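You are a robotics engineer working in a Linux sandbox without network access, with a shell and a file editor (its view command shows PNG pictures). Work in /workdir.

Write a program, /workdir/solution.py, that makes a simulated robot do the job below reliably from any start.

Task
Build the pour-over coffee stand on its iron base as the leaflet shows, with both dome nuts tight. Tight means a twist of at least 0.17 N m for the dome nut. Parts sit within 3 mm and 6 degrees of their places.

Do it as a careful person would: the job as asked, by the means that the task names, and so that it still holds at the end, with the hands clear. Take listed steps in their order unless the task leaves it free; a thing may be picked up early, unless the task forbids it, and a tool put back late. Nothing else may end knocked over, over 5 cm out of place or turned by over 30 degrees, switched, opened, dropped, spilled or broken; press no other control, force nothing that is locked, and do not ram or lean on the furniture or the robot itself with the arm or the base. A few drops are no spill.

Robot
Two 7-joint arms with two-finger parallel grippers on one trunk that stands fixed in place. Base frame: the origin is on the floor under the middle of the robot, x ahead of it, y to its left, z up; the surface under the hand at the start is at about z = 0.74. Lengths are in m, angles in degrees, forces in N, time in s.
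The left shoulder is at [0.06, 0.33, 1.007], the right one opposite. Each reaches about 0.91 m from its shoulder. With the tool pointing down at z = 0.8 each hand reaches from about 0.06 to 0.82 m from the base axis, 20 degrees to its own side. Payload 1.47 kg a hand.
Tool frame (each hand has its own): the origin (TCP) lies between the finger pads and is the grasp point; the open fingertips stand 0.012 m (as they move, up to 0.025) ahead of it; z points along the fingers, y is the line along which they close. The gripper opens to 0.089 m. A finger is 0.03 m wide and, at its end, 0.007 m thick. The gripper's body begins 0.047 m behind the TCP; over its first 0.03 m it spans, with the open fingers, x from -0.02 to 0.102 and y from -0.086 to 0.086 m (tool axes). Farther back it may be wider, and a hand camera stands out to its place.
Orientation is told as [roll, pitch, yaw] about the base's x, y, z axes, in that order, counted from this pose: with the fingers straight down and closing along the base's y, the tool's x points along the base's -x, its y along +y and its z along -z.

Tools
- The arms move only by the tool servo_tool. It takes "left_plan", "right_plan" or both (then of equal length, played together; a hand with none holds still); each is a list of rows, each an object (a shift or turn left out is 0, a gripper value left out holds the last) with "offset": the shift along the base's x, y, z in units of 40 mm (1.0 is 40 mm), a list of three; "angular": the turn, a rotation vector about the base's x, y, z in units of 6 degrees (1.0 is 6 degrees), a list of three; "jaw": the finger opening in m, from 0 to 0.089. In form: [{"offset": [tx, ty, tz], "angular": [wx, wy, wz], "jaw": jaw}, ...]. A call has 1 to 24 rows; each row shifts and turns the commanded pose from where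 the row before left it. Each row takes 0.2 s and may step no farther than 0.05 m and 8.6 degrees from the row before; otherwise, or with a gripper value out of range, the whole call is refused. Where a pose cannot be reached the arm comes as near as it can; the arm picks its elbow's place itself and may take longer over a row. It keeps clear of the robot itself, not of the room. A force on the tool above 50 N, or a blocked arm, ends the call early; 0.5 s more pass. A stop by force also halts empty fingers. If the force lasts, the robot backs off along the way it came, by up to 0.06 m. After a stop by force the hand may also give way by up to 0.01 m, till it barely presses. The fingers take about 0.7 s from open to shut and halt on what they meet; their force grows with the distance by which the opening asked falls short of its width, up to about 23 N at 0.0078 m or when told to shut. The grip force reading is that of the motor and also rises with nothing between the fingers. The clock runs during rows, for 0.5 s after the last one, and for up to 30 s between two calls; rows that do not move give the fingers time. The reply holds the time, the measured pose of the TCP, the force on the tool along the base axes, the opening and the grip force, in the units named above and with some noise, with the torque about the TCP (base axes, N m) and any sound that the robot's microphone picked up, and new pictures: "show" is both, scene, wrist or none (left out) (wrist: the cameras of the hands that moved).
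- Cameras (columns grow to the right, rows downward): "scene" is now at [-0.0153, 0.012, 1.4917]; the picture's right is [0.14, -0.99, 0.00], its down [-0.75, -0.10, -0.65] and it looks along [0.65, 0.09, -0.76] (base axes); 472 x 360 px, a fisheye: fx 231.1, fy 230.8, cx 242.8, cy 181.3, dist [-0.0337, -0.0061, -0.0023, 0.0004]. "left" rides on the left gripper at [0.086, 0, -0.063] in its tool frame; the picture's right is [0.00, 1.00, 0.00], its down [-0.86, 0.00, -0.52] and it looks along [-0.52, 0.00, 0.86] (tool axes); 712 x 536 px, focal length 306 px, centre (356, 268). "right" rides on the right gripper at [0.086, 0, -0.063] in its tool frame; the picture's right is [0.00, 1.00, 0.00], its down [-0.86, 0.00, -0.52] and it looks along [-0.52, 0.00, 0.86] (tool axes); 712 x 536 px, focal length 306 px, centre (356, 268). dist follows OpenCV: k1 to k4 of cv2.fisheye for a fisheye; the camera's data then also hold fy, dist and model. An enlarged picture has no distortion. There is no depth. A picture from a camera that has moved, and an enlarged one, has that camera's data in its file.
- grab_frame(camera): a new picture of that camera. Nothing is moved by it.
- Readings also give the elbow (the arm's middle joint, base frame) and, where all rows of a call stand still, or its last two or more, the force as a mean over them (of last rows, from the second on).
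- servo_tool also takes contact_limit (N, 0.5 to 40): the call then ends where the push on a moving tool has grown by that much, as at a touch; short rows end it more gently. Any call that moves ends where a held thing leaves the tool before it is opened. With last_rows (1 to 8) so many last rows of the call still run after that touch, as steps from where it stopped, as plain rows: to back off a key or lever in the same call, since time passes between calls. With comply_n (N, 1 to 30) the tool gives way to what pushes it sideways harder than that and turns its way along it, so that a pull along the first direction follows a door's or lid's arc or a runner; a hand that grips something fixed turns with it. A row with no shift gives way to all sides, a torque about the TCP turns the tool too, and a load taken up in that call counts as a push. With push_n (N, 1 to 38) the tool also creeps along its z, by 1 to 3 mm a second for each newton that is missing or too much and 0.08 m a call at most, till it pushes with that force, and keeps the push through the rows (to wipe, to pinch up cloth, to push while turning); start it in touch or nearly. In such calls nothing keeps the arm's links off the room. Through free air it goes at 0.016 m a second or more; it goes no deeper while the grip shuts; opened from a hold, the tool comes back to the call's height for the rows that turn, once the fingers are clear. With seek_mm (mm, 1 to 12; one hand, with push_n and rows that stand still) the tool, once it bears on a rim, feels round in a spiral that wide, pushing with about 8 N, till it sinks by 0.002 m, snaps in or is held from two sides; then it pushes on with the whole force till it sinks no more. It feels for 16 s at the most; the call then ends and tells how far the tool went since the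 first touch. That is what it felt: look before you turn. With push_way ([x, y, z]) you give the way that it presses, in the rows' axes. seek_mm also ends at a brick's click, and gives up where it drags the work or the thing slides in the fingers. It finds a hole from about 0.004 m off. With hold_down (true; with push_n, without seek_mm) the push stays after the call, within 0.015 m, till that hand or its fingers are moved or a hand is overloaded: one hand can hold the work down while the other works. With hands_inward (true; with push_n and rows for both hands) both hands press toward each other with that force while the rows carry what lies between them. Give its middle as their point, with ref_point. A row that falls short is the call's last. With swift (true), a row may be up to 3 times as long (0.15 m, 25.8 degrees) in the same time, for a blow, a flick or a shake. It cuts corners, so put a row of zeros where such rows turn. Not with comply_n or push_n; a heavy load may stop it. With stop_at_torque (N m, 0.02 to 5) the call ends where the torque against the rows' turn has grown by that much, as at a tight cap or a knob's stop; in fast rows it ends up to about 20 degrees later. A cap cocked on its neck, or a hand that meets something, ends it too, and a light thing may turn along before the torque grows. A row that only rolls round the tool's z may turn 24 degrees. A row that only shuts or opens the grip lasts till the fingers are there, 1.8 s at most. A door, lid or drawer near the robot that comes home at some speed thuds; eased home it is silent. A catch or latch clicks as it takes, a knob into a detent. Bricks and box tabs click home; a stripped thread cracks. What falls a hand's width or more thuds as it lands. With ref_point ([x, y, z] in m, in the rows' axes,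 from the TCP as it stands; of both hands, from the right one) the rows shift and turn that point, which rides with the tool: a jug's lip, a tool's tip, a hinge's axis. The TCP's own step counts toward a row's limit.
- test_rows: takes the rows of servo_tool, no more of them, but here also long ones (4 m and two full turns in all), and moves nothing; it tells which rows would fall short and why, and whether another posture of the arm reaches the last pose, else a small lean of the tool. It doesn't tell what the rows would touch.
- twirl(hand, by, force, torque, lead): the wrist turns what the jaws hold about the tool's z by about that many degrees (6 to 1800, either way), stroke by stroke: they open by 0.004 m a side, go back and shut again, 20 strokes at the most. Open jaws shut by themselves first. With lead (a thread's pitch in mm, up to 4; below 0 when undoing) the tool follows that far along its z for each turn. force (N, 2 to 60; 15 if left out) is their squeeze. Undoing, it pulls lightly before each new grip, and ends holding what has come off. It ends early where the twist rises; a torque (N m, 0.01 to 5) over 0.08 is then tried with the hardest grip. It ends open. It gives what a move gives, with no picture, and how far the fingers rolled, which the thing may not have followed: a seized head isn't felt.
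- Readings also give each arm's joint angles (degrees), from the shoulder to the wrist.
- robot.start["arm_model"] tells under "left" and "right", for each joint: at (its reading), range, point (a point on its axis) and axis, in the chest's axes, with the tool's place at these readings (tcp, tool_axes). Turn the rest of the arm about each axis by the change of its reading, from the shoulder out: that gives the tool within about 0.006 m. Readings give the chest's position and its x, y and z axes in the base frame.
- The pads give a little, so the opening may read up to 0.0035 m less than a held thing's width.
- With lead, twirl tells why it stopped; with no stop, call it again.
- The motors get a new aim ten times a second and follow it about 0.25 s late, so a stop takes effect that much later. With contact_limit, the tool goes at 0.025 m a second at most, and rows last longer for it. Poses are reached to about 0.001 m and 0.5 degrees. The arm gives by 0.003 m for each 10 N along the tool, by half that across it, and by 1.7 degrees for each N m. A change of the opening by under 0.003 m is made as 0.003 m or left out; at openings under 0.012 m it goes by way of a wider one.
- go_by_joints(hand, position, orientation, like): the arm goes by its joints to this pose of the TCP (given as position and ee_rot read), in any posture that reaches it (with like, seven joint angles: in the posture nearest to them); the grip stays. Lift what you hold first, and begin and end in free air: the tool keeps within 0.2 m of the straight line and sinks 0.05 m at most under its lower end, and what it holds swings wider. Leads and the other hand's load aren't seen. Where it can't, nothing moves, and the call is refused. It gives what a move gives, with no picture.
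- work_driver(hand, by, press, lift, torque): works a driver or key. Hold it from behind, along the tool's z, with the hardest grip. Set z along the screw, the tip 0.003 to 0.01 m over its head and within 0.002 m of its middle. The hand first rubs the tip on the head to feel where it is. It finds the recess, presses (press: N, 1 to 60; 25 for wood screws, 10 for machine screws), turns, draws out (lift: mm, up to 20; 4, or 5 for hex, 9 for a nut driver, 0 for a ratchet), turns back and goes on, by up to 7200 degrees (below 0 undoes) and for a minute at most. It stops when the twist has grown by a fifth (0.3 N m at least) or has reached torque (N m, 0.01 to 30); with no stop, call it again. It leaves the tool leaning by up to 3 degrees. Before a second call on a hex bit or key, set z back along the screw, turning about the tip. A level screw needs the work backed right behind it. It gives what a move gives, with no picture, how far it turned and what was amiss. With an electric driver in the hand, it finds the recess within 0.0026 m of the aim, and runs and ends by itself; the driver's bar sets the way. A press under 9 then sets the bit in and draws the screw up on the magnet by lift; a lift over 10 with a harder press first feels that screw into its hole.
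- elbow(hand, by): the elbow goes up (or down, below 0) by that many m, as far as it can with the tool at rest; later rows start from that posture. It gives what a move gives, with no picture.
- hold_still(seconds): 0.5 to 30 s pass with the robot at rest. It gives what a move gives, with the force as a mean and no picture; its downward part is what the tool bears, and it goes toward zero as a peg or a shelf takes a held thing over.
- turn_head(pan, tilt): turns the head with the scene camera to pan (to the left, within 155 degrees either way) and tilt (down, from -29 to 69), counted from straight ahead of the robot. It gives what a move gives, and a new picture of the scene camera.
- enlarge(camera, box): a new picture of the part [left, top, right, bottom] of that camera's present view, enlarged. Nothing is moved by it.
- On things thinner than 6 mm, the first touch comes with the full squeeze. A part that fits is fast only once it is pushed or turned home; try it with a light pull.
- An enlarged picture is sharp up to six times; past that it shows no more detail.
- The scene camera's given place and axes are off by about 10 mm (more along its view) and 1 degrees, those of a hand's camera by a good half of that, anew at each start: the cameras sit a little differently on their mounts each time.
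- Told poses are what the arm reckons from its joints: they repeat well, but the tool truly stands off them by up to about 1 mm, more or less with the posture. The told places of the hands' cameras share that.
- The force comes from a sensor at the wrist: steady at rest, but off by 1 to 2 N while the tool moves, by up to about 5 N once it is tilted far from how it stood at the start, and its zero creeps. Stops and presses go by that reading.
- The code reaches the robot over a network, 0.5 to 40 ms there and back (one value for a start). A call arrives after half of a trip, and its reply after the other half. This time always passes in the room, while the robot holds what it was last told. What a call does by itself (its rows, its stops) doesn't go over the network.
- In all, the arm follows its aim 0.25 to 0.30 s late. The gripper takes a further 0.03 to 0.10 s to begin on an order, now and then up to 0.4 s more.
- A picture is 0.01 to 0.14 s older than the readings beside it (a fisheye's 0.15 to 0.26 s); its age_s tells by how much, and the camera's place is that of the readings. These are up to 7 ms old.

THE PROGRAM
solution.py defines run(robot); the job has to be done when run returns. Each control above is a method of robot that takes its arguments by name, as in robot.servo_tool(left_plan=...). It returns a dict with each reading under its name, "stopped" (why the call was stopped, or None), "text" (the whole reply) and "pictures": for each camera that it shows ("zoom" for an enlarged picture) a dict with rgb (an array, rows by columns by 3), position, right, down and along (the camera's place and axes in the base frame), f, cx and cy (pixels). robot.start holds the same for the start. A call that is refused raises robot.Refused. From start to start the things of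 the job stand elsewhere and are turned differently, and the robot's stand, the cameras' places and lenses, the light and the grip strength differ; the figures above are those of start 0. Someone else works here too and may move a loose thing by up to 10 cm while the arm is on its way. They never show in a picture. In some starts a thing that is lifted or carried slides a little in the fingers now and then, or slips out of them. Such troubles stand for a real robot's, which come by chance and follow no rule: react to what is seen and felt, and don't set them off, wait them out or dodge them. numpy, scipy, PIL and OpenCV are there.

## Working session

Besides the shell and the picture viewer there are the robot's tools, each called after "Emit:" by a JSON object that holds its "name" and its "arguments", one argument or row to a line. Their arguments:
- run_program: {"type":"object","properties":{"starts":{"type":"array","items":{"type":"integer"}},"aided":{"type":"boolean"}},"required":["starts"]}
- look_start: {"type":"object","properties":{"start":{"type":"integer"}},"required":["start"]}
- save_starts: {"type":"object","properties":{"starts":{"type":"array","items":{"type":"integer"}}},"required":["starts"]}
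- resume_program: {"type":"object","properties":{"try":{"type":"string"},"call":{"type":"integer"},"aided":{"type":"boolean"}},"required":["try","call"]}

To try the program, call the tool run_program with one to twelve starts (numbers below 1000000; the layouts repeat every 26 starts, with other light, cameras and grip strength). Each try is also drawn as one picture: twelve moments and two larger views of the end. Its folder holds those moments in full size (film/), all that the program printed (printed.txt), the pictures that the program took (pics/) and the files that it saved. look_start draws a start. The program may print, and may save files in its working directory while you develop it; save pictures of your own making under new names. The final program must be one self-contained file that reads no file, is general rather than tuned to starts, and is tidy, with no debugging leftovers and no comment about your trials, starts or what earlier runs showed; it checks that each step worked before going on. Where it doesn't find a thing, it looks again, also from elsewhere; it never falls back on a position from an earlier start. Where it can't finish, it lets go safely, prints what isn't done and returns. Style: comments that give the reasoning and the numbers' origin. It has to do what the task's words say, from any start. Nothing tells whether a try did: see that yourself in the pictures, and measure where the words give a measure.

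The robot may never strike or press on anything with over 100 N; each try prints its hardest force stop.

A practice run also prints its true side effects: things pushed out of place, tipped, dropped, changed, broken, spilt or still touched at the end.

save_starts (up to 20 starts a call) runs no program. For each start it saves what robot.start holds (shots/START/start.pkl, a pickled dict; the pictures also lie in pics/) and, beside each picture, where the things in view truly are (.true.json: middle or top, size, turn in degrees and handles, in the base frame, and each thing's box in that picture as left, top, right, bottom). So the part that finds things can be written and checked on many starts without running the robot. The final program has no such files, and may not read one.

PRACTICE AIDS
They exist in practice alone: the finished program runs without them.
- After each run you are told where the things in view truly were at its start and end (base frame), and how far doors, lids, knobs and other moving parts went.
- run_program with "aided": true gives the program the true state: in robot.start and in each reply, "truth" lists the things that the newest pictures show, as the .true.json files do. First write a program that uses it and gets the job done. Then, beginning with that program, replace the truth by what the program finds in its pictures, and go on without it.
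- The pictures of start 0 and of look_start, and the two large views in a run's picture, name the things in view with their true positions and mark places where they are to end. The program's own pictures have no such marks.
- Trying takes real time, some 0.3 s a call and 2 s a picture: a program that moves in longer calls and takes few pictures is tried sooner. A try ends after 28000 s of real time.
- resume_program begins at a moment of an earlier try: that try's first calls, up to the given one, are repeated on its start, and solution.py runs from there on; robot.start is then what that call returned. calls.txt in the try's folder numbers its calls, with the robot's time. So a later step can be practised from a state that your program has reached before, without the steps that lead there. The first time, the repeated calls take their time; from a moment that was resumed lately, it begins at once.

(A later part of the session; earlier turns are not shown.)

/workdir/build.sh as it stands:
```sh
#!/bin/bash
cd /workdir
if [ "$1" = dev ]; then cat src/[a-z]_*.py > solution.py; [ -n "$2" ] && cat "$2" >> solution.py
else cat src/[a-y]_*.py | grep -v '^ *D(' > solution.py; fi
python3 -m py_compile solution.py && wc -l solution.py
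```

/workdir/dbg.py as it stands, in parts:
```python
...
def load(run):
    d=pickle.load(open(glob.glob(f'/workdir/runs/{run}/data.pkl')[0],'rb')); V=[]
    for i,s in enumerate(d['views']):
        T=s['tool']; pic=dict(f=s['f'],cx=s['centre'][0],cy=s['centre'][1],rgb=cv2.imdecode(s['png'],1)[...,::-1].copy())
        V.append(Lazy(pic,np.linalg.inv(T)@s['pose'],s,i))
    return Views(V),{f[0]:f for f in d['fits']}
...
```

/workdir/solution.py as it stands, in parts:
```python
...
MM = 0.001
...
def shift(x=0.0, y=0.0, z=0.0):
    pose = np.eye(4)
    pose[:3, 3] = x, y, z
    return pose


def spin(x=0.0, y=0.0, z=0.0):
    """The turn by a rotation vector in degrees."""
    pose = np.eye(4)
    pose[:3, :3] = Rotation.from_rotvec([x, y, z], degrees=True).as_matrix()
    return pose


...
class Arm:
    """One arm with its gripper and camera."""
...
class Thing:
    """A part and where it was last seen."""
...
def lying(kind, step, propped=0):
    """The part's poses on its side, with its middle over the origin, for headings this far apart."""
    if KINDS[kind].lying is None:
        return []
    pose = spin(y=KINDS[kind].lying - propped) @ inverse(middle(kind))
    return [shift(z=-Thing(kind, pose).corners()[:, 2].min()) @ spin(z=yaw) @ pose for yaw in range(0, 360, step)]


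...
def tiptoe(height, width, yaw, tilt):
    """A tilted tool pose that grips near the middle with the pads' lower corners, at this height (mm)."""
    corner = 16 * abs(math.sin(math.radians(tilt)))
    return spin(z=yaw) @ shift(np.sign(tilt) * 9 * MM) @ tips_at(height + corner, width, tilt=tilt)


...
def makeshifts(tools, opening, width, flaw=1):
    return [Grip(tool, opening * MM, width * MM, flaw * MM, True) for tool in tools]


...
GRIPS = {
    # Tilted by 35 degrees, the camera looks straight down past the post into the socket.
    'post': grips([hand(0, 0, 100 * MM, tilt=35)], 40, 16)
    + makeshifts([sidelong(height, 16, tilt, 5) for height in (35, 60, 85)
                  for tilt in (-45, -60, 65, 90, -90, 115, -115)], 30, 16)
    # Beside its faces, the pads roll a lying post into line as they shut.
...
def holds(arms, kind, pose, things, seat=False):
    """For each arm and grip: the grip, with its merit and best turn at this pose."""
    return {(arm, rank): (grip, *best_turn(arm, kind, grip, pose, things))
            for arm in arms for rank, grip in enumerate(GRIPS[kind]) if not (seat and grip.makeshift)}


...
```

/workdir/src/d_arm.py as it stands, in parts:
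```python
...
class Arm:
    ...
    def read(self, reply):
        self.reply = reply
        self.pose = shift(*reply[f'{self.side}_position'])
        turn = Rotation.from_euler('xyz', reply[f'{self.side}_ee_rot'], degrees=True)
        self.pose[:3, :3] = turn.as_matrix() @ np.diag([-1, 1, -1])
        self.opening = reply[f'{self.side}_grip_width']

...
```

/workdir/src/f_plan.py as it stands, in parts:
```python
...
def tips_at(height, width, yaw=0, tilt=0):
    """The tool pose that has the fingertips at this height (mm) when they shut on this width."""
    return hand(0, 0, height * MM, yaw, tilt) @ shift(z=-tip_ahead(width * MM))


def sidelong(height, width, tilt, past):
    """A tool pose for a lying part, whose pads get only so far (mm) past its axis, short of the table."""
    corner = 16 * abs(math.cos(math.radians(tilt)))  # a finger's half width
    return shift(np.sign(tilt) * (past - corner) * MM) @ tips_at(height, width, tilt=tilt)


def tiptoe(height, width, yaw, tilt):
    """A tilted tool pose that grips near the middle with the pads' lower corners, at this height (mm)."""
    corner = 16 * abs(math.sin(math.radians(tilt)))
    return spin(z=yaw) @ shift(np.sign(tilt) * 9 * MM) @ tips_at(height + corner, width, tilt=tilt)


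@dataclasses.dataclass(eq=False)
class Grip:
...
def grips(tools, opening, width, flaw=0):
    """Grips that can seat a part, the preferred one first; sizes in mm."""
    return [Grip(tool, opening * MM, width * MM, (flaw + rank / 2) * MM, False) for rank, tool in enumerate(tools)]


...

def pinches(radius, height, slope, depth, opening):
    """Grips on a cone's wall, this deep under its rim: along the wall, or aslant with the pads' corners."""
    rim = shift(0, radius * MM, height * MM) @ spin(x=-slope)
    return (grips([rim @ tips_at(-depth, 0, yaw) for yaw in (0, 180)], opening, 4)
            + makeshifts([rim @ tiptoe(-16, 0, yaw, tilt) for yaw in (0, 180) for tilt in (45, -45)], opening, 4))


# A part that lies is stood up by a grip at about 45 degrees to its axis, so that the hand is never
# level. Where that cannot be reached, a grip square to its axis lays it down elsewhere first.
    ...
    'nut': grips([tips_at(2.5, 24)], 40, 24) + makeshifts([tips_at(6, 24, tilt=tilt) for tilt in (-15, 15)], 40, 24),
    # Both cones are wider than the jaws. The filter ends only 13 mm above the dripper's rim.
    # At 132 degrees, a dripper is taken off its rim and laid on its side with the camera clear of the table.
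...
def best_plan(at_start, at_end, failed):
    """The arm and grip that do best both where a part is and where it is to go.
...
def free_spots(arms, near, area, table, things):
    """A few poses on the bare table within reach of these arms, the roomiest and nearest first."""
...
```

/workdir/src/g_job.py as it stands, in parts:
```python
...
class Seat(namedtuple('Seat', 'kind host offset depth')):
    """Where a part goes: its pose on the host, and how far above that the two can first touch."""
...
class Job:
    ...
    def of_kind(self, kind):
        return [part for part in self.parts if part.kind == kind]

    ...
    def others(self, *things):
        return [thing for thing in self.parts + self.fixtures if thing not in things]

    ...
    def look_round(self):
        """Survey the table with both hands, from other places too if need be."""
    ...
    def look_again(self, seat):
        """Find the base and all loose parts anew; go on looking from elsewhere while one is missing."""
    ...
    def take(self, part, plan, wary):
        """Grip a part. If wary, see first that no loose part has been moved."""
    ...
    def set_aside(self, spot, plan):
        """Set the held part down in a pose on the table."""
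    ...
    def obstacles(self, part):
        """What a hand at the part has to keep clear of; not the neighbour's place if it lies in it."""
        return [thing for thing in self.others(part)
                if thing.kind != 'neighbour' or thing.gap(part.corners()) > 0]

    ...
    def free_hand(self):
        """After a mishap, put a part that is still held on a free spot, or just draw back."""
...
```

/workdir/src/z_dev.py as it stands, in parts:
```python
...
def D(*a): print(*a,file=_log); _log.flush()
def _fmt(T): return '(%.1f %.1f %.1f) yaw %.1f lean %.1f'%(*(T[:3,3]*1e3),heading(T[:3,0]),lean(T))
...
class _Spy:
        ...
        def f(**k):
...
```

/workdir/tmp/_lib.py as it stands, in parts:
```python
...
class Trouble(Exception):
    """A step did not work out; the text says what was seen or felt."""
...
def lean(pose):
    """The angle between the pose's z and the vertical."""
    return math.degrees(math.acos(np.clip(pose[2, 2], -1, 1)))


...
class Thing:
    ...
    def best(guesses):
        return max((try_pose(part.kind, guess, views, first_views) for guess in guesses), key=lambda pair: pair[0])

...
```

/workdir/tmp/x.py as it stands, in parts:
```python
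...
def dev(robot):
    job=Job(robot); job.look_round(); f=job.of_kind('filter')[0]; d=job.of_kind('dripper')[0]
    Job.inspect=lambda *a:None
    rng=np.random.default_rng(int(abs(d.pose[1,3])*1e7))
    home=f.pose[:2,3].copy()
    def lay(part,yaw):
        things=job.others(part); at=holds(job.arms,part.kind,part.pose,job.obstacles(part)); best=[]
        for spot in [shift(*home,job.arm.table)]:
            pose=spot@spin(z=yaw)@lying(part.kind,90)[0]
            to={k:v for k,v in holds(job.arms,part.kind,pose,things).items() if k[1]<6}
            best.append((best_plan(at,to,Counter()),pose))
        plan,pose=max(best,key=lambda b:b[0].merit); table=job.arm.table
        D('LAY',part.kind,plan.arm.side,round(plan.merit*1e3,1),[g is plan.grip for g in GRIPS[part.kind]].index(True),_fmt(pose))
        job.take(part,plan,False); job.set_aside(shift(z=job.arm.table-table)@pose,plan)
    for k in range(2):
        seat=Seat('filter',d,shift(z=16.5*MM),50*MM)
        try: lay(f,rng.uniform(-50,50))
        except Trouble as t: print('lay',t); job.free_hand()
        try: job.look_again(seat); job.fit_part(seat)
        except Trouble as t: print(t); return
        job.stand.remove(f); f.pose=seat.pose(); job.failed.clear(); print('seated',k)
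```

```bash
cd /workdir && for s in 1 2 10; do echo == $s; grep -E '^(LAY|PLAN|TROUBLE|FOUND filter|TRUE|  GRIP)|left the tool' runs/030_start$s/log.txt | cut -c1-190; done; rm -rf runs/030*/pics
```

```text
== 1
LAY filter right -1098.9 0 (669.2 -175.7 759.7) yaw -9.4 lean 69.5
  GRIP [-0.3 -0.9  0.7] [ 0.2 -0.3 -0. ]
TRUE [([0.71, -0.166, 0.772], [0.74, 0.804])]
PLAN filter right 12.9 grip 0 45 30 (710.3 -167.9 739.6) yaw 0.6 lean 0.0 
TROUBLE the filter is not where it was
FOUND filter (742.8 -80.3 739.0) yaw 45.5 lean 0.0 0.71 was (710.3 -167.9 739.6) yaw 45.6 lean 0.0
TRUE [([0.743, -0.078, 0.772], [0.74, 0.804])]
PLAN filter right 12.1 grip 1 105 195 (742.8 -80.3 739.0) yaw 45.5 lean 0.0 
  GRIP [-1.1  0.5  1.3] [ 0.1  0.4 -0. ]
LAY filter right -1099.7 0 (669.2 -186.1 758.9) yaw 10.2 lean 69.5
  GRIP [-1.3 -0.9  1.3] [ 0.4 -0.  -0. ]
TRUE [([0.67, -0.165, 0.772], [0.74, 0.804])]
PLAN filter right 13.1 grip 0 30 30 (670.2 -167.3 739.6) yaw -1.3 lean 0.0 
  GRIP [-0.6 -0.6  0.6] [ 0.1  0.  -0. ]
== 2
LAY filter right -1098.9 0 (661.9 -142.0 759.3) yaw -6.5 lean 69.5
  GRIP [-0.3 -0.7  0.6] [ 0.1 -0.4 -0. ]
TRUE [([0.67, -0.147, 0.772], [0.74, 0.804])]
PLAN filter right 13.1 grip 0 30 30 (669.8 -147.7 739.4) yaw -0.6 lean 0.0 
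  GRIP [ 0.6 -0.6  0.4] [ 0.  -0.3 -0. ]
LAY filter left -1.1 4 (672.0 -168.2 759.1) yaw 48.7 lean 69.5
  GRIP [-0.1  0.1 -2.6] [0.2 1.7 0.2]
FOUND filter (675.1 -174.4 758.9) yaw 34.3 lean 69.6 0.8 was (673.3 -168.5 759.1) yaw 48.7 lean 69.5
TRUE [([0.698, -0.154, 0.771], [0.7, 0.842])]
PLAN filter left -2.4 grip 4 105 150 (675.1 -174.4 758.9) yaw 34.3 lean 69.6 relay (410.0 -8.0 738.9) yaw 0.0 lean 0.0
  GRIP [ 0.1 -0.1 -3.7] [0.1 1.9 0.1]
PLAN filter right 13.2 grip 0 45 30 (409.7 -9.0 739.1) yaw 0.0 lean 0.0 
225 t373 R _sv<travel  [375.4, 28.5, 919.8] F [0.0, -0.3, 0.4] T [0.04, 0.0, 0.02] jaw 0.0/22 q [43, 7, 14, 116, -25, 63, 25] STOP stopped in row 3 (right hand): the held thing left the tool
TROUBLE a part slipped out of the right hand
FOUND filter (386.5 8.6 758.8) yaw -60.3 lean 69.2 0.86 was (410.3 -6.5 740.2) yaw 44.9 lean 0.0
TRUE [([0.404, -0.016, 0.771], [0.702, 0.84])]
PLAN filter right 13.2 grip 0 105 30 (386.5 8.6 758.8) yaw -60.3 lean 69.2 
  GRIP [-1.1 -0.8  2.4] [ 0.3 -0.1 -0. ]
== 10
LAY filter right -1098.9 0 (722.5 -185.7 758.7) yaw 27.3 lean 69.5
  GRIP [-0.5 -0.6  1.8] [ 0.1 -0.7 -0. ]
TRUE [([0.73, -0.166, 0.772], [0.74, 0.804])]
PLAN filter right 12.8 grip 0 45 15 (729.8 -166.1 739.9) yaw 0.5 lean 0.0 
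  GRIP [-0.4 -0.6  0.9] [-0.  -0.5 -0. ]
LAY filter right -1099.7 0 (725.5 -190.4 759.3) yaw 37.8 lean 69.5
  GRIP [-1.9 -0.2  9.4] [ 0.2 -0.9  0. ]
TRUE [([0.671, -0.164, 0.772], [0.74, 0.804])]
PLAN filter right 13.1 grip 0 30 15 (670.7 -164.5 739.5) yaw 1.4 lean 0.0 
  GRIP [ 1.  -0.8  0.4] [ 0.  -0.7 -0. ]
```

```bash
cd /workdir && cat tmp/t13.py | head -30; ./build.sh >/dev/null; cat > tmp/t15.py <<'E'
import sys,pickle; sys.path.insert(0,'/workdir')
from solution import *
import solution as S
class R: start=pickle.load(open('/workdir/shots/1/start.pkl','rb'))
arms=[Arm(R,s) for s in('left','right')]
rim=shift(0,44.5*MM,64.8*MM)@spin(x=-21)
far=[Thing('leaflet',shift(0.84,0,0.74))]
def steep(depth,beyond,tilt,yaw):
    return rim@spin(z=yaw)@shift(np.sign(tilt)*(beyond-9+16*math.cos(math.radians(tilt)))*MM)@tiptoe(-depth,0,0,tilt)
base=GRIPS['filter'][:2]
sets={'straight':base,'45':GRIPS['filter'],
 '45+70':GRIPS['filter']+makeshifts([steep(8,14,t,y) for y in(0,180) for t in(70,-70)],16,4),
 '60':base+makeshifts([steep(11,10,t,y) for y in(0,180) for t in(60,-60)],16,4),
 '70':base+makeshifts([steep(8,14,t,y) for y in(0,180) for t in(70,-70)],16,4)}
for name,g in sets.items():
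    GRIPS['filter']=g; print(name)
    for x,y in((0.55,-0.15),(0.65,-0.15),(0.72,-0.15),(0.78,-0.2)):
        print(x,y,[int(max(v[1] for v in holds(arms,'filter',shift(x,y,0.74)@p,far).values())*1e3) for p in lying('filter',30)])
E
python3 tmp/t15.py
```

```text
import sys; sys.path.insert(0,'/workdir/tmp'); import t9,t12
from t9 import *
L._fmt=fmt
for r,pose in pickle.load(open('tmp/upturned.pkl','rb')):
  for kind in ('filter','dripper'):
    job,part,seat=t12.setup(r,kind,pose); t9.out=[]; t=time.time()
    try: job.fetch(seat,False)
    except L.Trouble as e: print(e)
    print(r,'%.0fs'%(time.time()-t)); print('\n'.join(t9.out))
straight
0.55 -0.15 [-10, 7, 10, 10, 10, 10, 10, 10, 10, 10, 10, 10]
0.65 -0.15 [-1000, -1000, 9, 10, 10, 10, 10, 10, 10, 10, 10, -1000]
0.72 -0.15 [-1000, -1000, 4, 10, 10, 10, 10, 10, 10, 10, 7, -1000]
0.78 -0.2 [-1000, -1000, -1000, 6, 10, 10, 10, 10, 10, 9, -1000, -1000]
45
0.55 -0.15 [10, 10, 10, 10, 10, 10, 10, 10, 10, 10, 10, 10]
0.65 -0.15 [-3, 9, 10, 10, 10, 10, 10, 10, 10, 10, 10, 10]
0.72 -0.15 [-1000, -1000, 9, 10, 10, 10, 10, 10, 10, 10, 10, 8]
0.78 -0.2 [-1000, -1000, -1, 10, 10, 10, 10, 10, 10, 10, 9, -1000]
45+70
0.55 -0.15 [10, 10, 10, 10, 10, 10, 10, 10, 10, 10, 10, 10]
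0.65 -0.15 [10, 10, 10, 10, 10, 10, 10, 10, 10, 10, 10, 10]
0.72 -0.15 [10, 9, 10, 10, 10, 10, 10, 10, 10, 10, 10, 10]
0.78 -0.2 [-1000, -10, 10, 10, 10, 10, 10, 10, 10, 10, 10, 1]
60
0.55 -0.15 [10, 10, 10, 10, 10, 10, 10, 10, 10, 10, 10, 10]
0.65 -0.15 [10, 10, 10, 10, 10, 10, 10, 10, 10, 10, 10, 10]
0.72 -0.15 [-9, 2, 10, 10, 10, 10, 10, 10, 10, 10, 10, 10]
0.78 -0.2 [-1000, -1000, 9, 10, 10, 10, 10, 10, 10, 10, 10, -1]
70
0.55 -0.15 [10, 10, 10, 10, 10, 10, 10, 10, 10, 10, 10, 10]
0.65 -0.15 [10, 10, 10, 10, 10, 10, 10, 10, 10, 10, 10, 10]
0.72 -0.15 [10, 9, 10, 10, 10, 10, 10, 10, 10, 10, 10, 10]
0.78 -0.2 [-1000, -10, 10, 10, 10, 10, 10, 10, 10, 10, 10, 1]
```

```bash
cd /workdir && python3 - <<'E'
p='src/f_plan.py'; s=open(p).read()
a=s.index('def tiptoe('); b=s.index('@dataclasses.dataclass')
s=s[:a]+'''def tiptoe(height, width, yaw, tilt, past=9):
    """A tilted tool pose that has the pads' lower corners at this height, and the tips so far past the middle (mm)."""
    corner = 16 * abs(math.sin(math.radians(tilt)))
    return spin(z=yaw) @ shift(np.sign(tilt) * past * MM) @ tips_at(height + corner, width, tilt=tilt)


'''+s[b:]
a=s.index('def pinches('); b=s.index('# A part that lies is stood up')
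s=s[:a]+'''# Frames on the cones' rims, with z up along the wall and y out through it.
DRIPPER_RIM = shift(0, 43 * MM, 66 * MM) @ spin(x=-20)
FILTER_RIM = shift(0, 44.5 * MM, 64.8 * MM) @ spin(x=-21)
'''+s[b:]
a=s.index("    # Both cones are wider than the jaws."); b=s.index("}\nAMPLE")
s=s[:a]+'''    # Both cones are wider than the jaws, so their walls are pinched. At 132 degrees, a dripper that
    # stands on its rim can be laid on its side with the camera clear of the table.
    'dripper': grips([DRIPPER_RIM @ tips_at(-22, 0, yaw) for yaw in (0, 180)], 28, 4)
    + makeshifts([sidelong(21, 70, tilt, 14) for tilt in (90, -90, 115, -115, 132)], 89, 69),
    # The filter ends only 13 mm above the dripper's rim. Its mesh is too slippery for a grip across the
    # cone, so one that lies with its mouth away from the robot is pinched aslant, from above.
    'filter': grips([FILTER_RIM @ tips_at(-9, 0, yaw) for yaw in (0, 180)], 24, 4)
    + makeshifts([FILTER_RIM @ tiptoe(-11, 0, yaw, tilt, 17) for yaw in (0, 180) for tilt in (62, -62)], 20, 4),
'''+s[b:]
open(p,'w').write(s)
s=open('tmp/exp11.py').read()
a=s.index("    def lay("); b=s.index("        try: job.look_again")
s=s[:a]+'''    def lay(part,spots,yaws):
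        things=job.others(part); at=holds(job.arms,part.kind,part.pose,job.obstacles(part)); best=[]
        for spot,yaw in itertools.product(spots,yaws):
            pose=spot@spin(z=yaw)@lying(part.kind,90)[0]
            best.append((best_plan(at,holds(job.arms,part.kind,pose,things),Counter()),pose))
        plan,pose=max(best,key=lambda b:b[0].merit); table=job.arm.table
        D('LAY',part.kind,plan.arm.side,round(plan.merit*1e3,1),[g is plan.grip for g in GRIPS[part.kind]].index(True),_fmt(pose))
        if plan.merit<-0.012: raise Trouble('no plan')
        job.take(part,plan,False); job.set_aside(shift(z=job.arm.table-table)@pose,plan)
    for k in range(2):
        seat=Seat('filter',d,shift(z=16.5*MM),50*MM)
        try:
            lay(f,free_spots(job.arms,f.pose,job.area,job.arm.table,job.others(f))[:2],[90,180,270])
            job.look_again(seat)
            lay(f,[shift(min(home[0],0.7),home[1],job.arm.table)],[rng.uniform(-30,30)])
        except Trouble as t: print('lay',t); job.free_hand()
'''+s[b:]
open('tmp/exp11.py','w').write(s)
E
cat tmp/drop.py tmp/exp11.py > tmp/x.py; ./build.sh dev tmp/x.py
```

```text
1721 solution.py
```

Emit:
{"name": "run_program", "arguments": {
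  "starts": [1,2,10],
  "aided": true
}}

```text
start 1: the program ran to its end; ended at 639 s after 371 calls; force stops 0; side effects: none; picture: runs/031_start1/film.png
truly, at the start (base frame, m): iron stand base middle [0.655, 0.019, 0.759], turned -92.0 degrees; walnut post middle [0.763, 0.113, 0.814], turned -83.0 degrees; walnut post middle [0.771, 0.053, 0.814], turned -83.0 degrees; glass beaker middle [0.381, 0.058, 0.786], turned 95.0 degrees; brass bridge middle [0.5, 0.012, 0.758], turned -94.0 degrees; teal dripper middle [0.518, -0.166, 0.773], turned 23.0 degrees; mesh filter middle [0.699, -0.179, 0.772], turned -160.0 degrees; dome nut middle [0.613, 0.211, 0.75], turned 82.0 degrees; dome nut middle [0.494, 0.133, 0.75], turned -4.0 degrees; crank grip middle [0.565, -0.288, 0.758], turned -90.0 degrees; bridge rest middle [0.5, 0.012, 0.747], turned -94.0 degrees; crank nut middle [0.645, -0.278, 0.749], turned -90.0 degrees; mill crank middle [0.565, -0.391, 0.751], turned -90.0 degrees; crank spacer middle [0.645, -0.335, 0.744], turned -90.0 degrees; grind setting ring middle [0.645, -0.4, 0.75], turned -90.0 degrees; spoked bearing ring middle [0.725, -0.298, 0.75], turned -90.0 degrees
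truly, at the end (base frame, m): iron stand base middle [0.655, 0.019, 0.759], turned -92.0 degrees; walnut post middle [0.763, 0.113, 0.814], turned -83.0 degrees; walnut post middle [0.771, 0.053, 0.814], turned -83.0 degrees; glass beaker middle [0.381, 0.058, 0.786], turned 95.0 degrees; brass bridge middle [0.5, 0.012, 0.758], turned -94.0 degrees; teal dripper middle [0.518, -0.166, 0.773], turned 23.0 degrees; mesh filter middle [0.517, -0.165, 0.788], turned -49.0 degrees; dome nut middle [0.613, 0.211, 0.75], turned 82.0 degrees; dome nut middle [0.494, 0.133, 0.75], turned -4.0 degrees; bridge rest middle [0.5, 0.012, 0.747], turned -94.0 degrees; crank grip middle [0.565, -0.288, 0.758], turned -90.0 degrees; crank nut middle [0.645, -0.278, 0.749], turned -90.0 degrees; crank spacer middle [0.645, -0.335, 0.744], turned -90.0 degrees; mill crank middle [0.565, -0.391, 0.751], turned -90.0 degrees; spoked bearing ring middle [0.725, -0.298, 0.75], turned -90.0 degrees; brown carton back bottom flap middle [0.436, 0.67, 0.751], turned to 0.0 degrees (shut 90.0, open 0.0)
truly, parts that move: brown carton back bottom flap turns from 90 (shut) to 0 (open) degrees: 0 at the start, 0 to 0 on the way, 0 at the end; brown carton right bottom flap turns from 90 (shut) to 0 (open) degrees: -0 at the start, -0 to -0 on the way, -0 at the end; brown carton back wall turns from 90 (shut) to 0 (open) degrees: 178 at the start, 178 to 178 on the way, 178 at the end; brown carton front bottom flap turns from 90 (shut) to 0 (open) degrees: 0 at the start, 0 to 0 on the way, 0 at the end; brown carton left bottom flap turns from 90 (shut) to 0 (open) degrees: 0 at the start, 0 to 0 on the way, 0 at the end; brown carton right wall turns from 90 (shut) to 0 (open) degrees: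 2 at the start, 2 to 2 on the way, 2 at the end; brown carton back top flap turns from 90 (shut) to 0 (open) degrees: 0 at the start, 0 to 0 on the way, 0 at the end
seated 0
seated 1

start 2: the program ran to its end; ended at 1005 s after 558 calls; force stops 0; side effects: none; picture: runs/031_start2/film.png
truly, at the start (base frame, m): iron stand base middle [0.67, 0.042, 0.759], turned -88.0 degrees; walnut post middle [0.773, 0.021, 0.814], turned -95.0 degrees; walnut post middle [0.768, -0.039, 0.814], turned -95.0 degrees; glass beaker middle [0.402, 0.164, 0.786], turned -125.0 degrees; brass bridge middle [0.505, 0.039, 0.758], turned -92.0 degrees; teal dripper middle [0.508, -0.164, 0.773], turned 64.0 degrees; mesh filter middle [0.692, -0.145, 0.772], turned -97.0 degrees; dome nut middle [0.565, 0.223, 0.75], turned 71.0 degrees; dome nut middle [0.676, 0.2, 0.75], turned -177.0 degrees; crank grip middle [0.565, -0.288, 0.758], turned -90.0 degrees; bridge rest middle [0.505, 0.039, 0.747], turned -92.0 degrees; crank nut middle [0.645, -0.278, 0.749], turned -90.0 degrees; mill crank middle [0.565, -0.391, 0.751], turned -90.0 degrees; crank spacer middle [0.645, -0.335, 0.744], turned -90.0 degrees; spoked bearing ring middle [0.725, -0.298, 0.75], turned -90.0 degrees; grind setting ring middle [0.645, -0.4, 0.75], turned -90.0 degrees
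truly, at the end (base frame, m): iron stand base middle [0.67, 0.042, 0.759], turned -88.0 degrees; walnut post middle [0.773, 0.021, 0.814], turned -95.0 degrees; walnut post middle [0.768, -0.039, 0.814], turned -95.0 degrees; glass beaker middle [0.402, 0.164, 0.786], turned -125.0 degrees; brass bridge middle [0.505, 0.039, 0.758], turned -92.0 degrees; teal dripper middle [0.508, -0.164, 0.773], turned 64.0 degrees; mesh filter middle [0.772, -0.103, 0.776], turned -140.0 degrees; dome nut middle [0.565, 0.223, 0.75], turned 71.0 degrees; dome nut middle [0.676, 0.2, 0.75], turned -177.0 degrees; crank grip middle [0.565, -0.288, 0.758], turned -90.0 degrees; brown carton back bottom flap middle [0.436, 0.67, 0.751], turned to 0.0 degrees (shut 90.0, open 0.0); bridge rest middle [0.505, 0.039, 0.747], turned -92.0 degrees; crank nut middle [0.645, -0.278, 0.749], turned -90.0 degrees; brown carton right bottom flap middle [0.44, 0.64, 0.744], turned to -0.0 degrees (shut 90.0, open 0.0); crank spacer middle [0.645, -0.335, 0.744], turned -90.0 degrees; brown carton back wall middle [0.525, 0.67, 0.751], turned to 178.0 degrees (shut 90.0, open 0.0)
truly, parts that move: brown carton back bottom flap turns from 90 (shut) to 0 (open) degrees: 0 at the start, 0 to 0 on the way, 0 at the end; brown carton right bottom flap turns from 90 (shut) to 0 (open) degrees: -0 at the start, -0 to -0 on the way, -0 at the end; brown carton back wall turns from 90 (shut) to 0 (open) degrees: 178 at the start, 178 to 178 on the way, 178 at the end; brown carton right wall turns from 90 (shut) to 0 (open) degrees: 2 at the start, 2 to 2 on the way, 2 at the end; brown carton front bottom flap turns from 90 (shut) to 0 (open) degrees: 0 at the start, 0 to 0 on the way, 0 at the end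; brown carton left bottom flap turns from 90 (shut) to 0 (open) degrees: 0 at the start, 0 to 0 on the way, 0 at the end; brown carton back top flap turns from 90 (shut) to 0 (open) degrees: 0 at the start, 0 to 0 on the way, 0 at the end
lay a part slipped out of the right hand
Fitting the filter: the filter is not where it was.
seated 0
lay a part slipped out of the right hand
Fitting the filter: no hand can get at the filter and its place.
Fitting the filter: no hand can get at the filter and its place.
Fitting the filter: no hand can get at the filter and its place.
Fitting the filter: no hand can get at the filter and its place.
Fitting the filter: no hand can get at the filter and its place.
Fitting the filter: no hand can get at the filter and its place.
Fitting the filter: no hand can get at the filter and its place.
Fitting the filter: no hand can get at the filter and its place.
the filter could not be fitted

start 10: the program ran to its end; ended at 492 s after 304 calls; force stops 0; side effects: none; picture: runs/031_start10/film.png
truly, at the start (base frame, m): iron stand base middle [0.66, 0.015, 0.759], turned -90.0 degrees; walnut post middle [0.758, 0.128, 0.814], turned -92.0 degrees; walnut post middle [0.756, 0.068, 0.814], turned -92.0 degrees; glass beaker middle [0.727, 0.248, 0.786], turned 79.0 degrees; brass bridge middle [0.519, 0.035, 0.758], turned -84.0 degrees; teal dripper middle [0.524, -0.198, 0.773], turned 175.0 degrees; mesh filter middle [0.749, -0.171, 0.772], turned -87.0 degrees; dome nut middle [0.583, 0.177, 0.75], turned -176.0 degrees; dome nut middle [0.69, 0.167, 0.75], turned 18.0 degrees; crank grip middle [0.565, -0.288, 0.758], turned -90.0 degrees; bridge rest middle [0.519, 0.035, 0.747], turned -84.0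 degrees; crank nut middle [0.645, -0.278, 0.749], turned -90.0 degrees; mill crank middle [0.565, -0.391, 0.751], turned -90.0 degrees; crank spacer middle [0.645, -0.335, 0.744], turned -90.0 degrees; grind setting ring middle [0.645, -0.4, 0.75], turned -90.0 degrees; spoked bearing ring middle [0.725, -0.298, 0.75], turned -90.0 degrees
truly, at the end (base frame, m): iron stand base middle [0.66, 0.015, 0.759], turned -90.0 degrees; walnut post middle [0.758, 0.128, 0.814], turned -92.0 degrees; walnut post middle [0.756, 0.068, 0.814], turned -92.0 degrees; glass beaker middle [0.727, 0.248, 0.786], turned 79.0 degrees; brass bridge middle [0.519, 0.035, 0.758], turned -84.0 degrees; teal dripper middle [0.524, -0.198, 0.773], turned 175.0 degrees; mesh filter middle [0.524, -0.198, 0.788], turned 12.0 degrees; dome nut middle [0.583, 0.177, 0.75], turned -176.0 degrees; dome nut middle [0.69, 0.167, 0.75], turned 18.0 degrees; crank grip middle [0.565, -0.288, 0.758], turned -90.0 degrees; bridge rest middle [0.519, 0.035, 0.747], turned -84.0 degrees; crank nut middle [0.645, -0.278, 0.749], turned -90.0 degrees; crank spacer middle [0.645, -0.335, 0.744], turned -90.0 degrees; mill crank middle [0.565, -0.391, 0.751], turned -90.0 degrees; spoked bearing ring middle [0.725, -0.298, 0.75], turned -90.0 degrees; grind setting ring middle [0.645, -0.4, 0.75], turned -90.0 degrees
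truly, parts that move: brown carton back bottom flap turns from 90 (shut) to 0 (open) degrees: 0 at the start, 0 to 0 on the way, 0 at the end; brown carton right bottom flap turns from 90 (shut) to 0 (open) degrees: -0 at the start, -0 to -0 on the way, -0 at the end; brown carton back wall turns from 90 (shut) to 0 (open) degrees: 178 at the start, 178 to 178 on the way, 178 at the end; brown carton right wall turns from 90 (shut) to 0 (open) degrees: 2 at the start, 2 to 2 on the way, 2 at the end; brown carton front bottom flap turns from 90 (shut) to 0 (open) degrees: 0 at the start, 0 to 0 on the way, 0 at the end; brown carton left bottom flap turns from 90 (shut) to 0 (open) degrees: 0 at the start, 0 to 0 on the way, 0 at the end
lay a part slipped out of the right hand
seated 0
seated 1
```

```bash
cd /workdir && for s in 1 2 10; do echo == $s; grep -E '^(LAY|PLAN|TROUBLE|FOUND filter|TRUE|  GRIP)|left the tool' runs/031_start$s/log.txt | cut -c1-190; done; rm -rf runs/031*/pics
```

```text
== 1
LAY filter right 12.6 0 (450.0 262.3 759.6) yaw -90.0 lean 69.5
  GRIP [-0.2 -0.7  1.1] [ 0.1 -0.6  0. ]
FOUND filter (441.1 262.0 757.6) yaw -76.8 lean 69.5 0.8 was (449.9 261.4 759.6) yaw -90.0 lean 69.5
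TRUE [([0.436, 0.233, 0.771], [0.7, 0.841])]
LAY filter right 4.8 2 (671.8 -193.9 759.6) yaw 25.9 lean 69.5
  GRIP [ 2.   0.1 -4.9] [-0.   2.2 -0. ]
TRUE [([0.698, -0.184, 0.771], [0.7, 0.841])]
PLAN filter right 11.1 grip 4 135 120 (671.7 -200.3 758.9) yaw 28.8 lean 69.5 relay (410.0 -158.3 759.6) yaw 90.0 lean 69.5
  GRIP [4.3 0.  0.8] [ 0.  -2.1  0.1]
PLAN filter right 12.4 grip 1 105 195 (409.4 -157.3 758.9) yaw 90.0 lean 69.5 
  GRIP [-1.3  0.3  0.9] [0.  1.3 0. ]
LAY filter right 4.3 0 (450.0 262.3 758.9) yaw -90.0 lean 69.5
  GRIP [ 0.5 -0.6  1.6] [ 0.2 -1.  -0. ]
TRUE [([0.457, 0.233, 0.771], [0.712, 0.83])]
LAY filter right 4.1 2 (668.8 -182.5 759.6) yaw 3.5 lean 69.5
  GRIP [ 0.5  0.  -0.5] [-0.  -0.2 -0.1]
TRUE [([0.703, -0.185, 0.771], [0.709, 0.832])]
PLAN filter right 1.4 grip 2 30 30 (673.0 -190.0 758.8) yaw 4.6 lean 69.5 relay (410.0 192.0 739.4) yaw 0.0 lean 0.0
  GRIP [ 2.3 -0.1  2.7] [-0.  -2.3 -0.1]
PLAN filter right 13.0 grip 0 75 30 (409.0 191.8 738.7) yaw 0.0 lean 0.0 
  GRIP [ 0.5 -1.   0.8] [ 0.1 -0.8 -0. ]
== 2
LAY filter right 12.7 0 (410.0 22.3 759.8) yaw -90.0 lean 69.5
57 t85 R _sv<travel  [656.6, -109.9, 944.2] F [-0.1, 0.3, -0.3] T [-0.07, -0.05, 0.0] jaw 0.0/23 q [33, 28, -9, 86, -17, 59, -11] STOP stopped in row 4 (right hand): the held thing left the 
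FOUND filter (687.3 -114.9 758.5) yaw -43.4 lean 69.3 0.83 was (692.1 -145.1 740.1) yaw 45.4 lean 0.0
TRUE [([0.713, -0.131, 0.771], [0.711, 0.831])]
PLAN filter right 11.8 grip 2 60 60 (687.3 -114.9 758.5) yaw -43.4 lean 69.3 relay (379.7 -68.0 759.8) yaw 0.0 lean 69.5
  GRIP [ 3.6 -0.1  3. ] [-0.  -3.1 -0.1]
PLAN filter right 12.5 grip 0 105 30 (380.2 -67.9 759.3) yaw 0.0 lean 69.5 
TROUBLE the filter is not where it was
FOUND filter (377.3 -55.7 758.6) yaw 107.8 lean 69.0 0.91 was (380.2 -67.9 759.8) yaw 95.4 lean 69.5
TRUE [([0.407, -0.048, 0.771], [0.704, 0.838])]
PLAN filter left 12.2 grip 1 330 105 (377.3 -55.7 758.6) yaw 107.8 lean 69.0 
  GRIP [-0.9  0.3  0.4] [-0.2  0.3 -0. ]
LAY filter right 4.3 0 (410.0 22.3 759.8) yaw -90.0 lean 69.5
  GRIP [-0.3 -0.7  3. ] [ 0.1 -1.6  0. ]
FOUND filter (400.9 22.5 758.9) yaw -105.9 lean 69.7 0.78 was (411.0 22.4 759.8) yaw -90.0 lean 69.5
TRUE [([0.394, -0.007, 0.771], [0.704, 0.838])]
LAY filter right 2.1 2 (662.0 -149.8 759.8) yaw 8.2 lean 69.5
253 t442 R _sv<travel  [718.8, -100.5, 842.7] F [-0.2, -0.5, 0.6] T [0.07, 0.0, -0.03] jaw 0.0/23 q [17, 66, -14, 35, 31, 86, -32] STOP stopped in row 4 (right hand): the held thing left the
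FOUND filter (772.2 -106.5 807.2) yaw -1.5 lean 174.7 0.78 was (401.1 21.5 760.7) yaw -24.6 lean 69.7
TRUE [([0.772, -0.103, 0.776], [0.738, 0.814])]
PLAN filter left -1098.9 grip 0 0 75 (772.2 -106.5 807.2) yaw -1.5 lean 174.7 relay (470.0 262.3 759.8) yaw -90.0 lean 69.5
TROUBLE no hand can get at the filter and its place
TRUE [([0.772, -0.103, 0.776], [0.738, 0.814])]
PLAN filter left -1098.9 grip 0 0 75 (772.3 -106.7 807.0) yaw -1.9 lean 174.7 relay (470.0 262.3 759.3) yaw -90.0 lean 69.5
TROUBLE no hand can get at the filter and its place
TRUE [([0.772, -0.103, 0.776], [0.738, 0.814])]
PLAN filter left -1098.9 grip 0 0 75 (772.1 -106.6 807.5) yaw -1.5 lean 174.7 relay (470.0 262.3 759.8) yaw -90.0 lean 69.5
TROUBLE no hand can get at the filter and its place
TRUE [([0.772, -0.103, 0.776], [0.738, 0.814])]
PLAN filter left -1098.9 grip 0 0 75 (772.1 -106.6 807.3) yaw -1.9 lean 174.7 relay (470.0 262.3 759.3) yaw -90.0 lean 69.5
TROUBLE no hand can get at the filter and its place
TRUE [([0.772, -0.103, 0.776], [0.738, 0.814])]
PLAN filter left -1098.9 grip 0 0 75 (772.0 -106.6 807.5) yaw -2.0 lean 174.7 relay (470.0 262.3 759.8) yaw -90.0 lean 69.5
TROUBLE no hand can get at the filter and its place
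TRUE [([0.772, -0.103, 0.776], [0.738, 0.814])]
PLAN filter left -1098.9 grip 0 0 75 (772.1 -106.6 807.2) yaw -2.2 lean 174.7 relay (470.0 262.3 759.3) yaw -90.0 lean 69.5
TROUBLE no hand can get at the filter and its place
TRUE [([0.772, -0.103, 0.776], [0.738, 0.814])]
PLAN filter left -1098.9 grip 0 0 75 (772.1 -106.7 807.1) yaw -1.8 lean 174.7 relay (470.0 262.3 759.8) yaw -90.0 lean 69.5
TROUBLE no hand can get at the filter and its place
TRUE [([0.772, -0.103, 0.776], [0.738, 0.814])]
PLAN filter left -1098.9 grip 0 0 75 (772.1 -106.7 807.4) yaw -1.3 lean 174.7 relay (470.0 262.3 759.3) yaw -90.0 lean 69.5
TROUBLE no hand can get at the filter and its place
== 10
LAY filter right 12.6 0 (470.0 242.3 758.6) yaw -90.0 lean 69.5
57 t85 R _sv<travel  [705.9, -146.9, 917.2] F [-0.3, -1.0, -0.2] T [0.12, -0.04, 0.05] jaw 0.0/22 q [28, 32, -10, 85, -13, 49, -32] STOP stopped in row 3 (right hand): the held thing left th
FOUND filter (710.8 -167.7 758.6) yaw -25.6 lean 69.3 0.71 was (749.4 -171.4 738.8) yaw 59.8 lean 0.0
TRUE [([0.736, -0.184, 0.771], [0.7, 0.842])]
PLAN filter right -5.7 grip 5 30 120 (710.8 -167.7 758.6) yaw -25.6 lean 69.3 relay (410.0 72.0 738.4) yaw 0.0 lean 0.0
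PLAN filter right 13.1 grip 0 60 15 (410.6 72.2 739.1) yaw 0.0 lean 0.0 
  GRIP [ 1.2 -0.8  0.8] [ 0.1 -0.9  0. ]
LAY filter right 4.3 0 (410.0 -17.7 759.4) yaw -90.0 lean 69.5
  GRIP [ 0.3 -0.3  0.6] [-0.1 -0.7 -0. ]
TRUE [([0.412, -0.048, 0.771], [0.703, 0.839])]
LAY filter right 11.1 2 (669.8 -168.9 758.6) yaw -5.2 lean 69.5
  GRIP [ 2.2 -0.1  1.9] [ 0.  -3.8  0.1]
TRUE [([0.7, -0.174, 0.771], [0.709, 0.832])]
PLAN filter right 11.2 grip 2 45 60 (670.4 -170.1 758.4) yaw -7.3 lean 69.5 relay (379.7 -48.0 758.6) yaw 0.0 lean 69.5
  GRIP [ 3.7 -0.1  1.6] [ 0.  -1.8 -0. ]
PLAN filter right 12.4 grip 0 105 15 (380.8 -49.1 759.4) yaw 0.0 lean 69.5 
  GRIP [-0.1 -0.3  1.5] [ 0.4 -0.6 -0. ]
```

```bash
cd /workdir && python3 - <<'E'
import glob,re,collections
import numpy as np
res=collections.defaultdict(list)
for f in sorted(glob.glob('runs/0*/log.txt')):
    kind=None;first=False
    for l in open(f):
        m=re.match(r'(PLAN|LAY) (\w+)',l)
        if m: kind=m[2]; first=True
        if first and l.startswith('  GRIP'):
            v=re.findall(r'-?\d+\.\d*',l); v=list(map(float,v)); first=False
            res[kind].append((f[5:-8],v))
        if first and 'left the tool' in l and 'travel' in l: res[kind].append((f[5:-8],None)); first=False
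for k,v in res.items():
    print(k,len(v),'out',[f for f,x in v if x is None])
    print('   ',[(f,x[0],x[2],x[4]) for f,x in v if x and np.hypot(x[0],x[2])>3.5])
E
```

```text
nut 57 out ['009_start3', '010_start3', '019_start3', '019_start3', '019_start7', '020_start5']
    []
post 86 out ['017_start3']
    [('012_start0', -3.2, 2.0, 0.5), ('012_start0', -3.5, 2.1, 0.6), ('012_start1', -3.8, 2.4, 0.5), ('012_start1', -4.2, 2.3, 0.8), ('012_start2', -3.5, 2.1, 0.5), ('012_start5', -3.3, 2.3, 0.5), ('012_start5', -4.3, 2.9, 0.7), ('021_start36', 2.0, 4.6, -4.4), ('021_start36', 13.2, 18.7, 3.6), ('021_start36', -3.5, 12.5, -15.1)]
beaker 42 out []
    [('014_start10', -2.9, 4.8, 0.5), ('020_start4', 9.0, -1.8, -7.1)]
bridge 38 out ['019_start3', '021_start29', '021_start29', '021_start29']
    []
relay 5 out []
    []
dripper 24 out []
    [('019_start3', -1.6, 9.2, 0.1), ('020_start5', -0.3, 6.2, -1.1), ('020_start6', -0.0, 6.9, -1.6), ('021_start29', -1.7, 9.9, -0.9), ('021_start36', -1.5, 8.3, -0.4)]
filter 86 out ['021_start29', '027_start10', '027_start10', '027_start10', '027_start6', '029_start10', '030_start2', '031_start10', '031_start2', '031_start2']
    [('020_start5', 0.8, 4.4, -1.6), ('027_start6', 0.3, 5.7, -4.4), ('029_start2', -0.2, 5.1, 0.8), ('029_start2', -0.1, 7.7, -0.4), ('029_start5', 0.3, -3.7, 2.9), ('030_start10', -1.9, 9.4, -0.9), ('030_start2', 0.1, -3.7, 1.9), ('031_start1', 2.0, -4.9, 2.2), ('031_start1', 4.3, 0.8, -2.1), ('031_start1', 2.3, 2.7, -2.3), ('031_start10', 3.7, 1.6, -1.8), ('031_start2', 3.6, 3.0, -3.1)]
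```

```bash
cd /workdir && cat > tmp/exp12.py <<'E'

DROPS=[]; DROP_P=1
GRIPS['filter'][:2]=grips([FILTER_RIM @ tips_at(-22, 0, yaw) for yaw in (0, 180)], 24, 4)
def dev(robot):
    job=Job(robot); job.look_round(); f=job.of_kind('filter')[0]; d=job.of_kind('dripper')[0]
    home=f.pose[:2,3].copy(); seat=Seat('filter',d,shift(z=16.5*MM),50*MM)
    for k in range(6):
        try:
            things=job.others(f); at=holds(job.arms,'filter',f.pose,job.obstacles(f)); best=[]
            for spot in free_spots(job.arms,f.pose,job.area,job.arm.table,things)[:2] if k%2==0 else [shift(*home,job.arm.table)]:
                best.append((best_plan(at,holds(job.arms,'filter',spot,things,seat=True),Counter()),spot))
            plan,pose=max(best,key=lambda b:b[0].merit); table=job.arm.table
            D('LAY filter',plan.arm.side,round(plan.merit*1e3,1),[g is plan.grip for g in GRIPS['filter']].index(True),_fmt(pose))
            job.take(f,plan,False); D('  WIDTH',round(job.arm.opening*1e3,1)); job.set_aside(shift(z=job.arm.table-table)@pose,plan)
        except Trouble as t:
            print(k,t); job.free_hand(); job.look_again(seat)
            if lean(f.pose)>100: return
E
cat tmp/drop.py tmp/exp12.py > tmp/x.py; ./build.sh dev tmp/x.py
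```

```text
1712 solution.py
```

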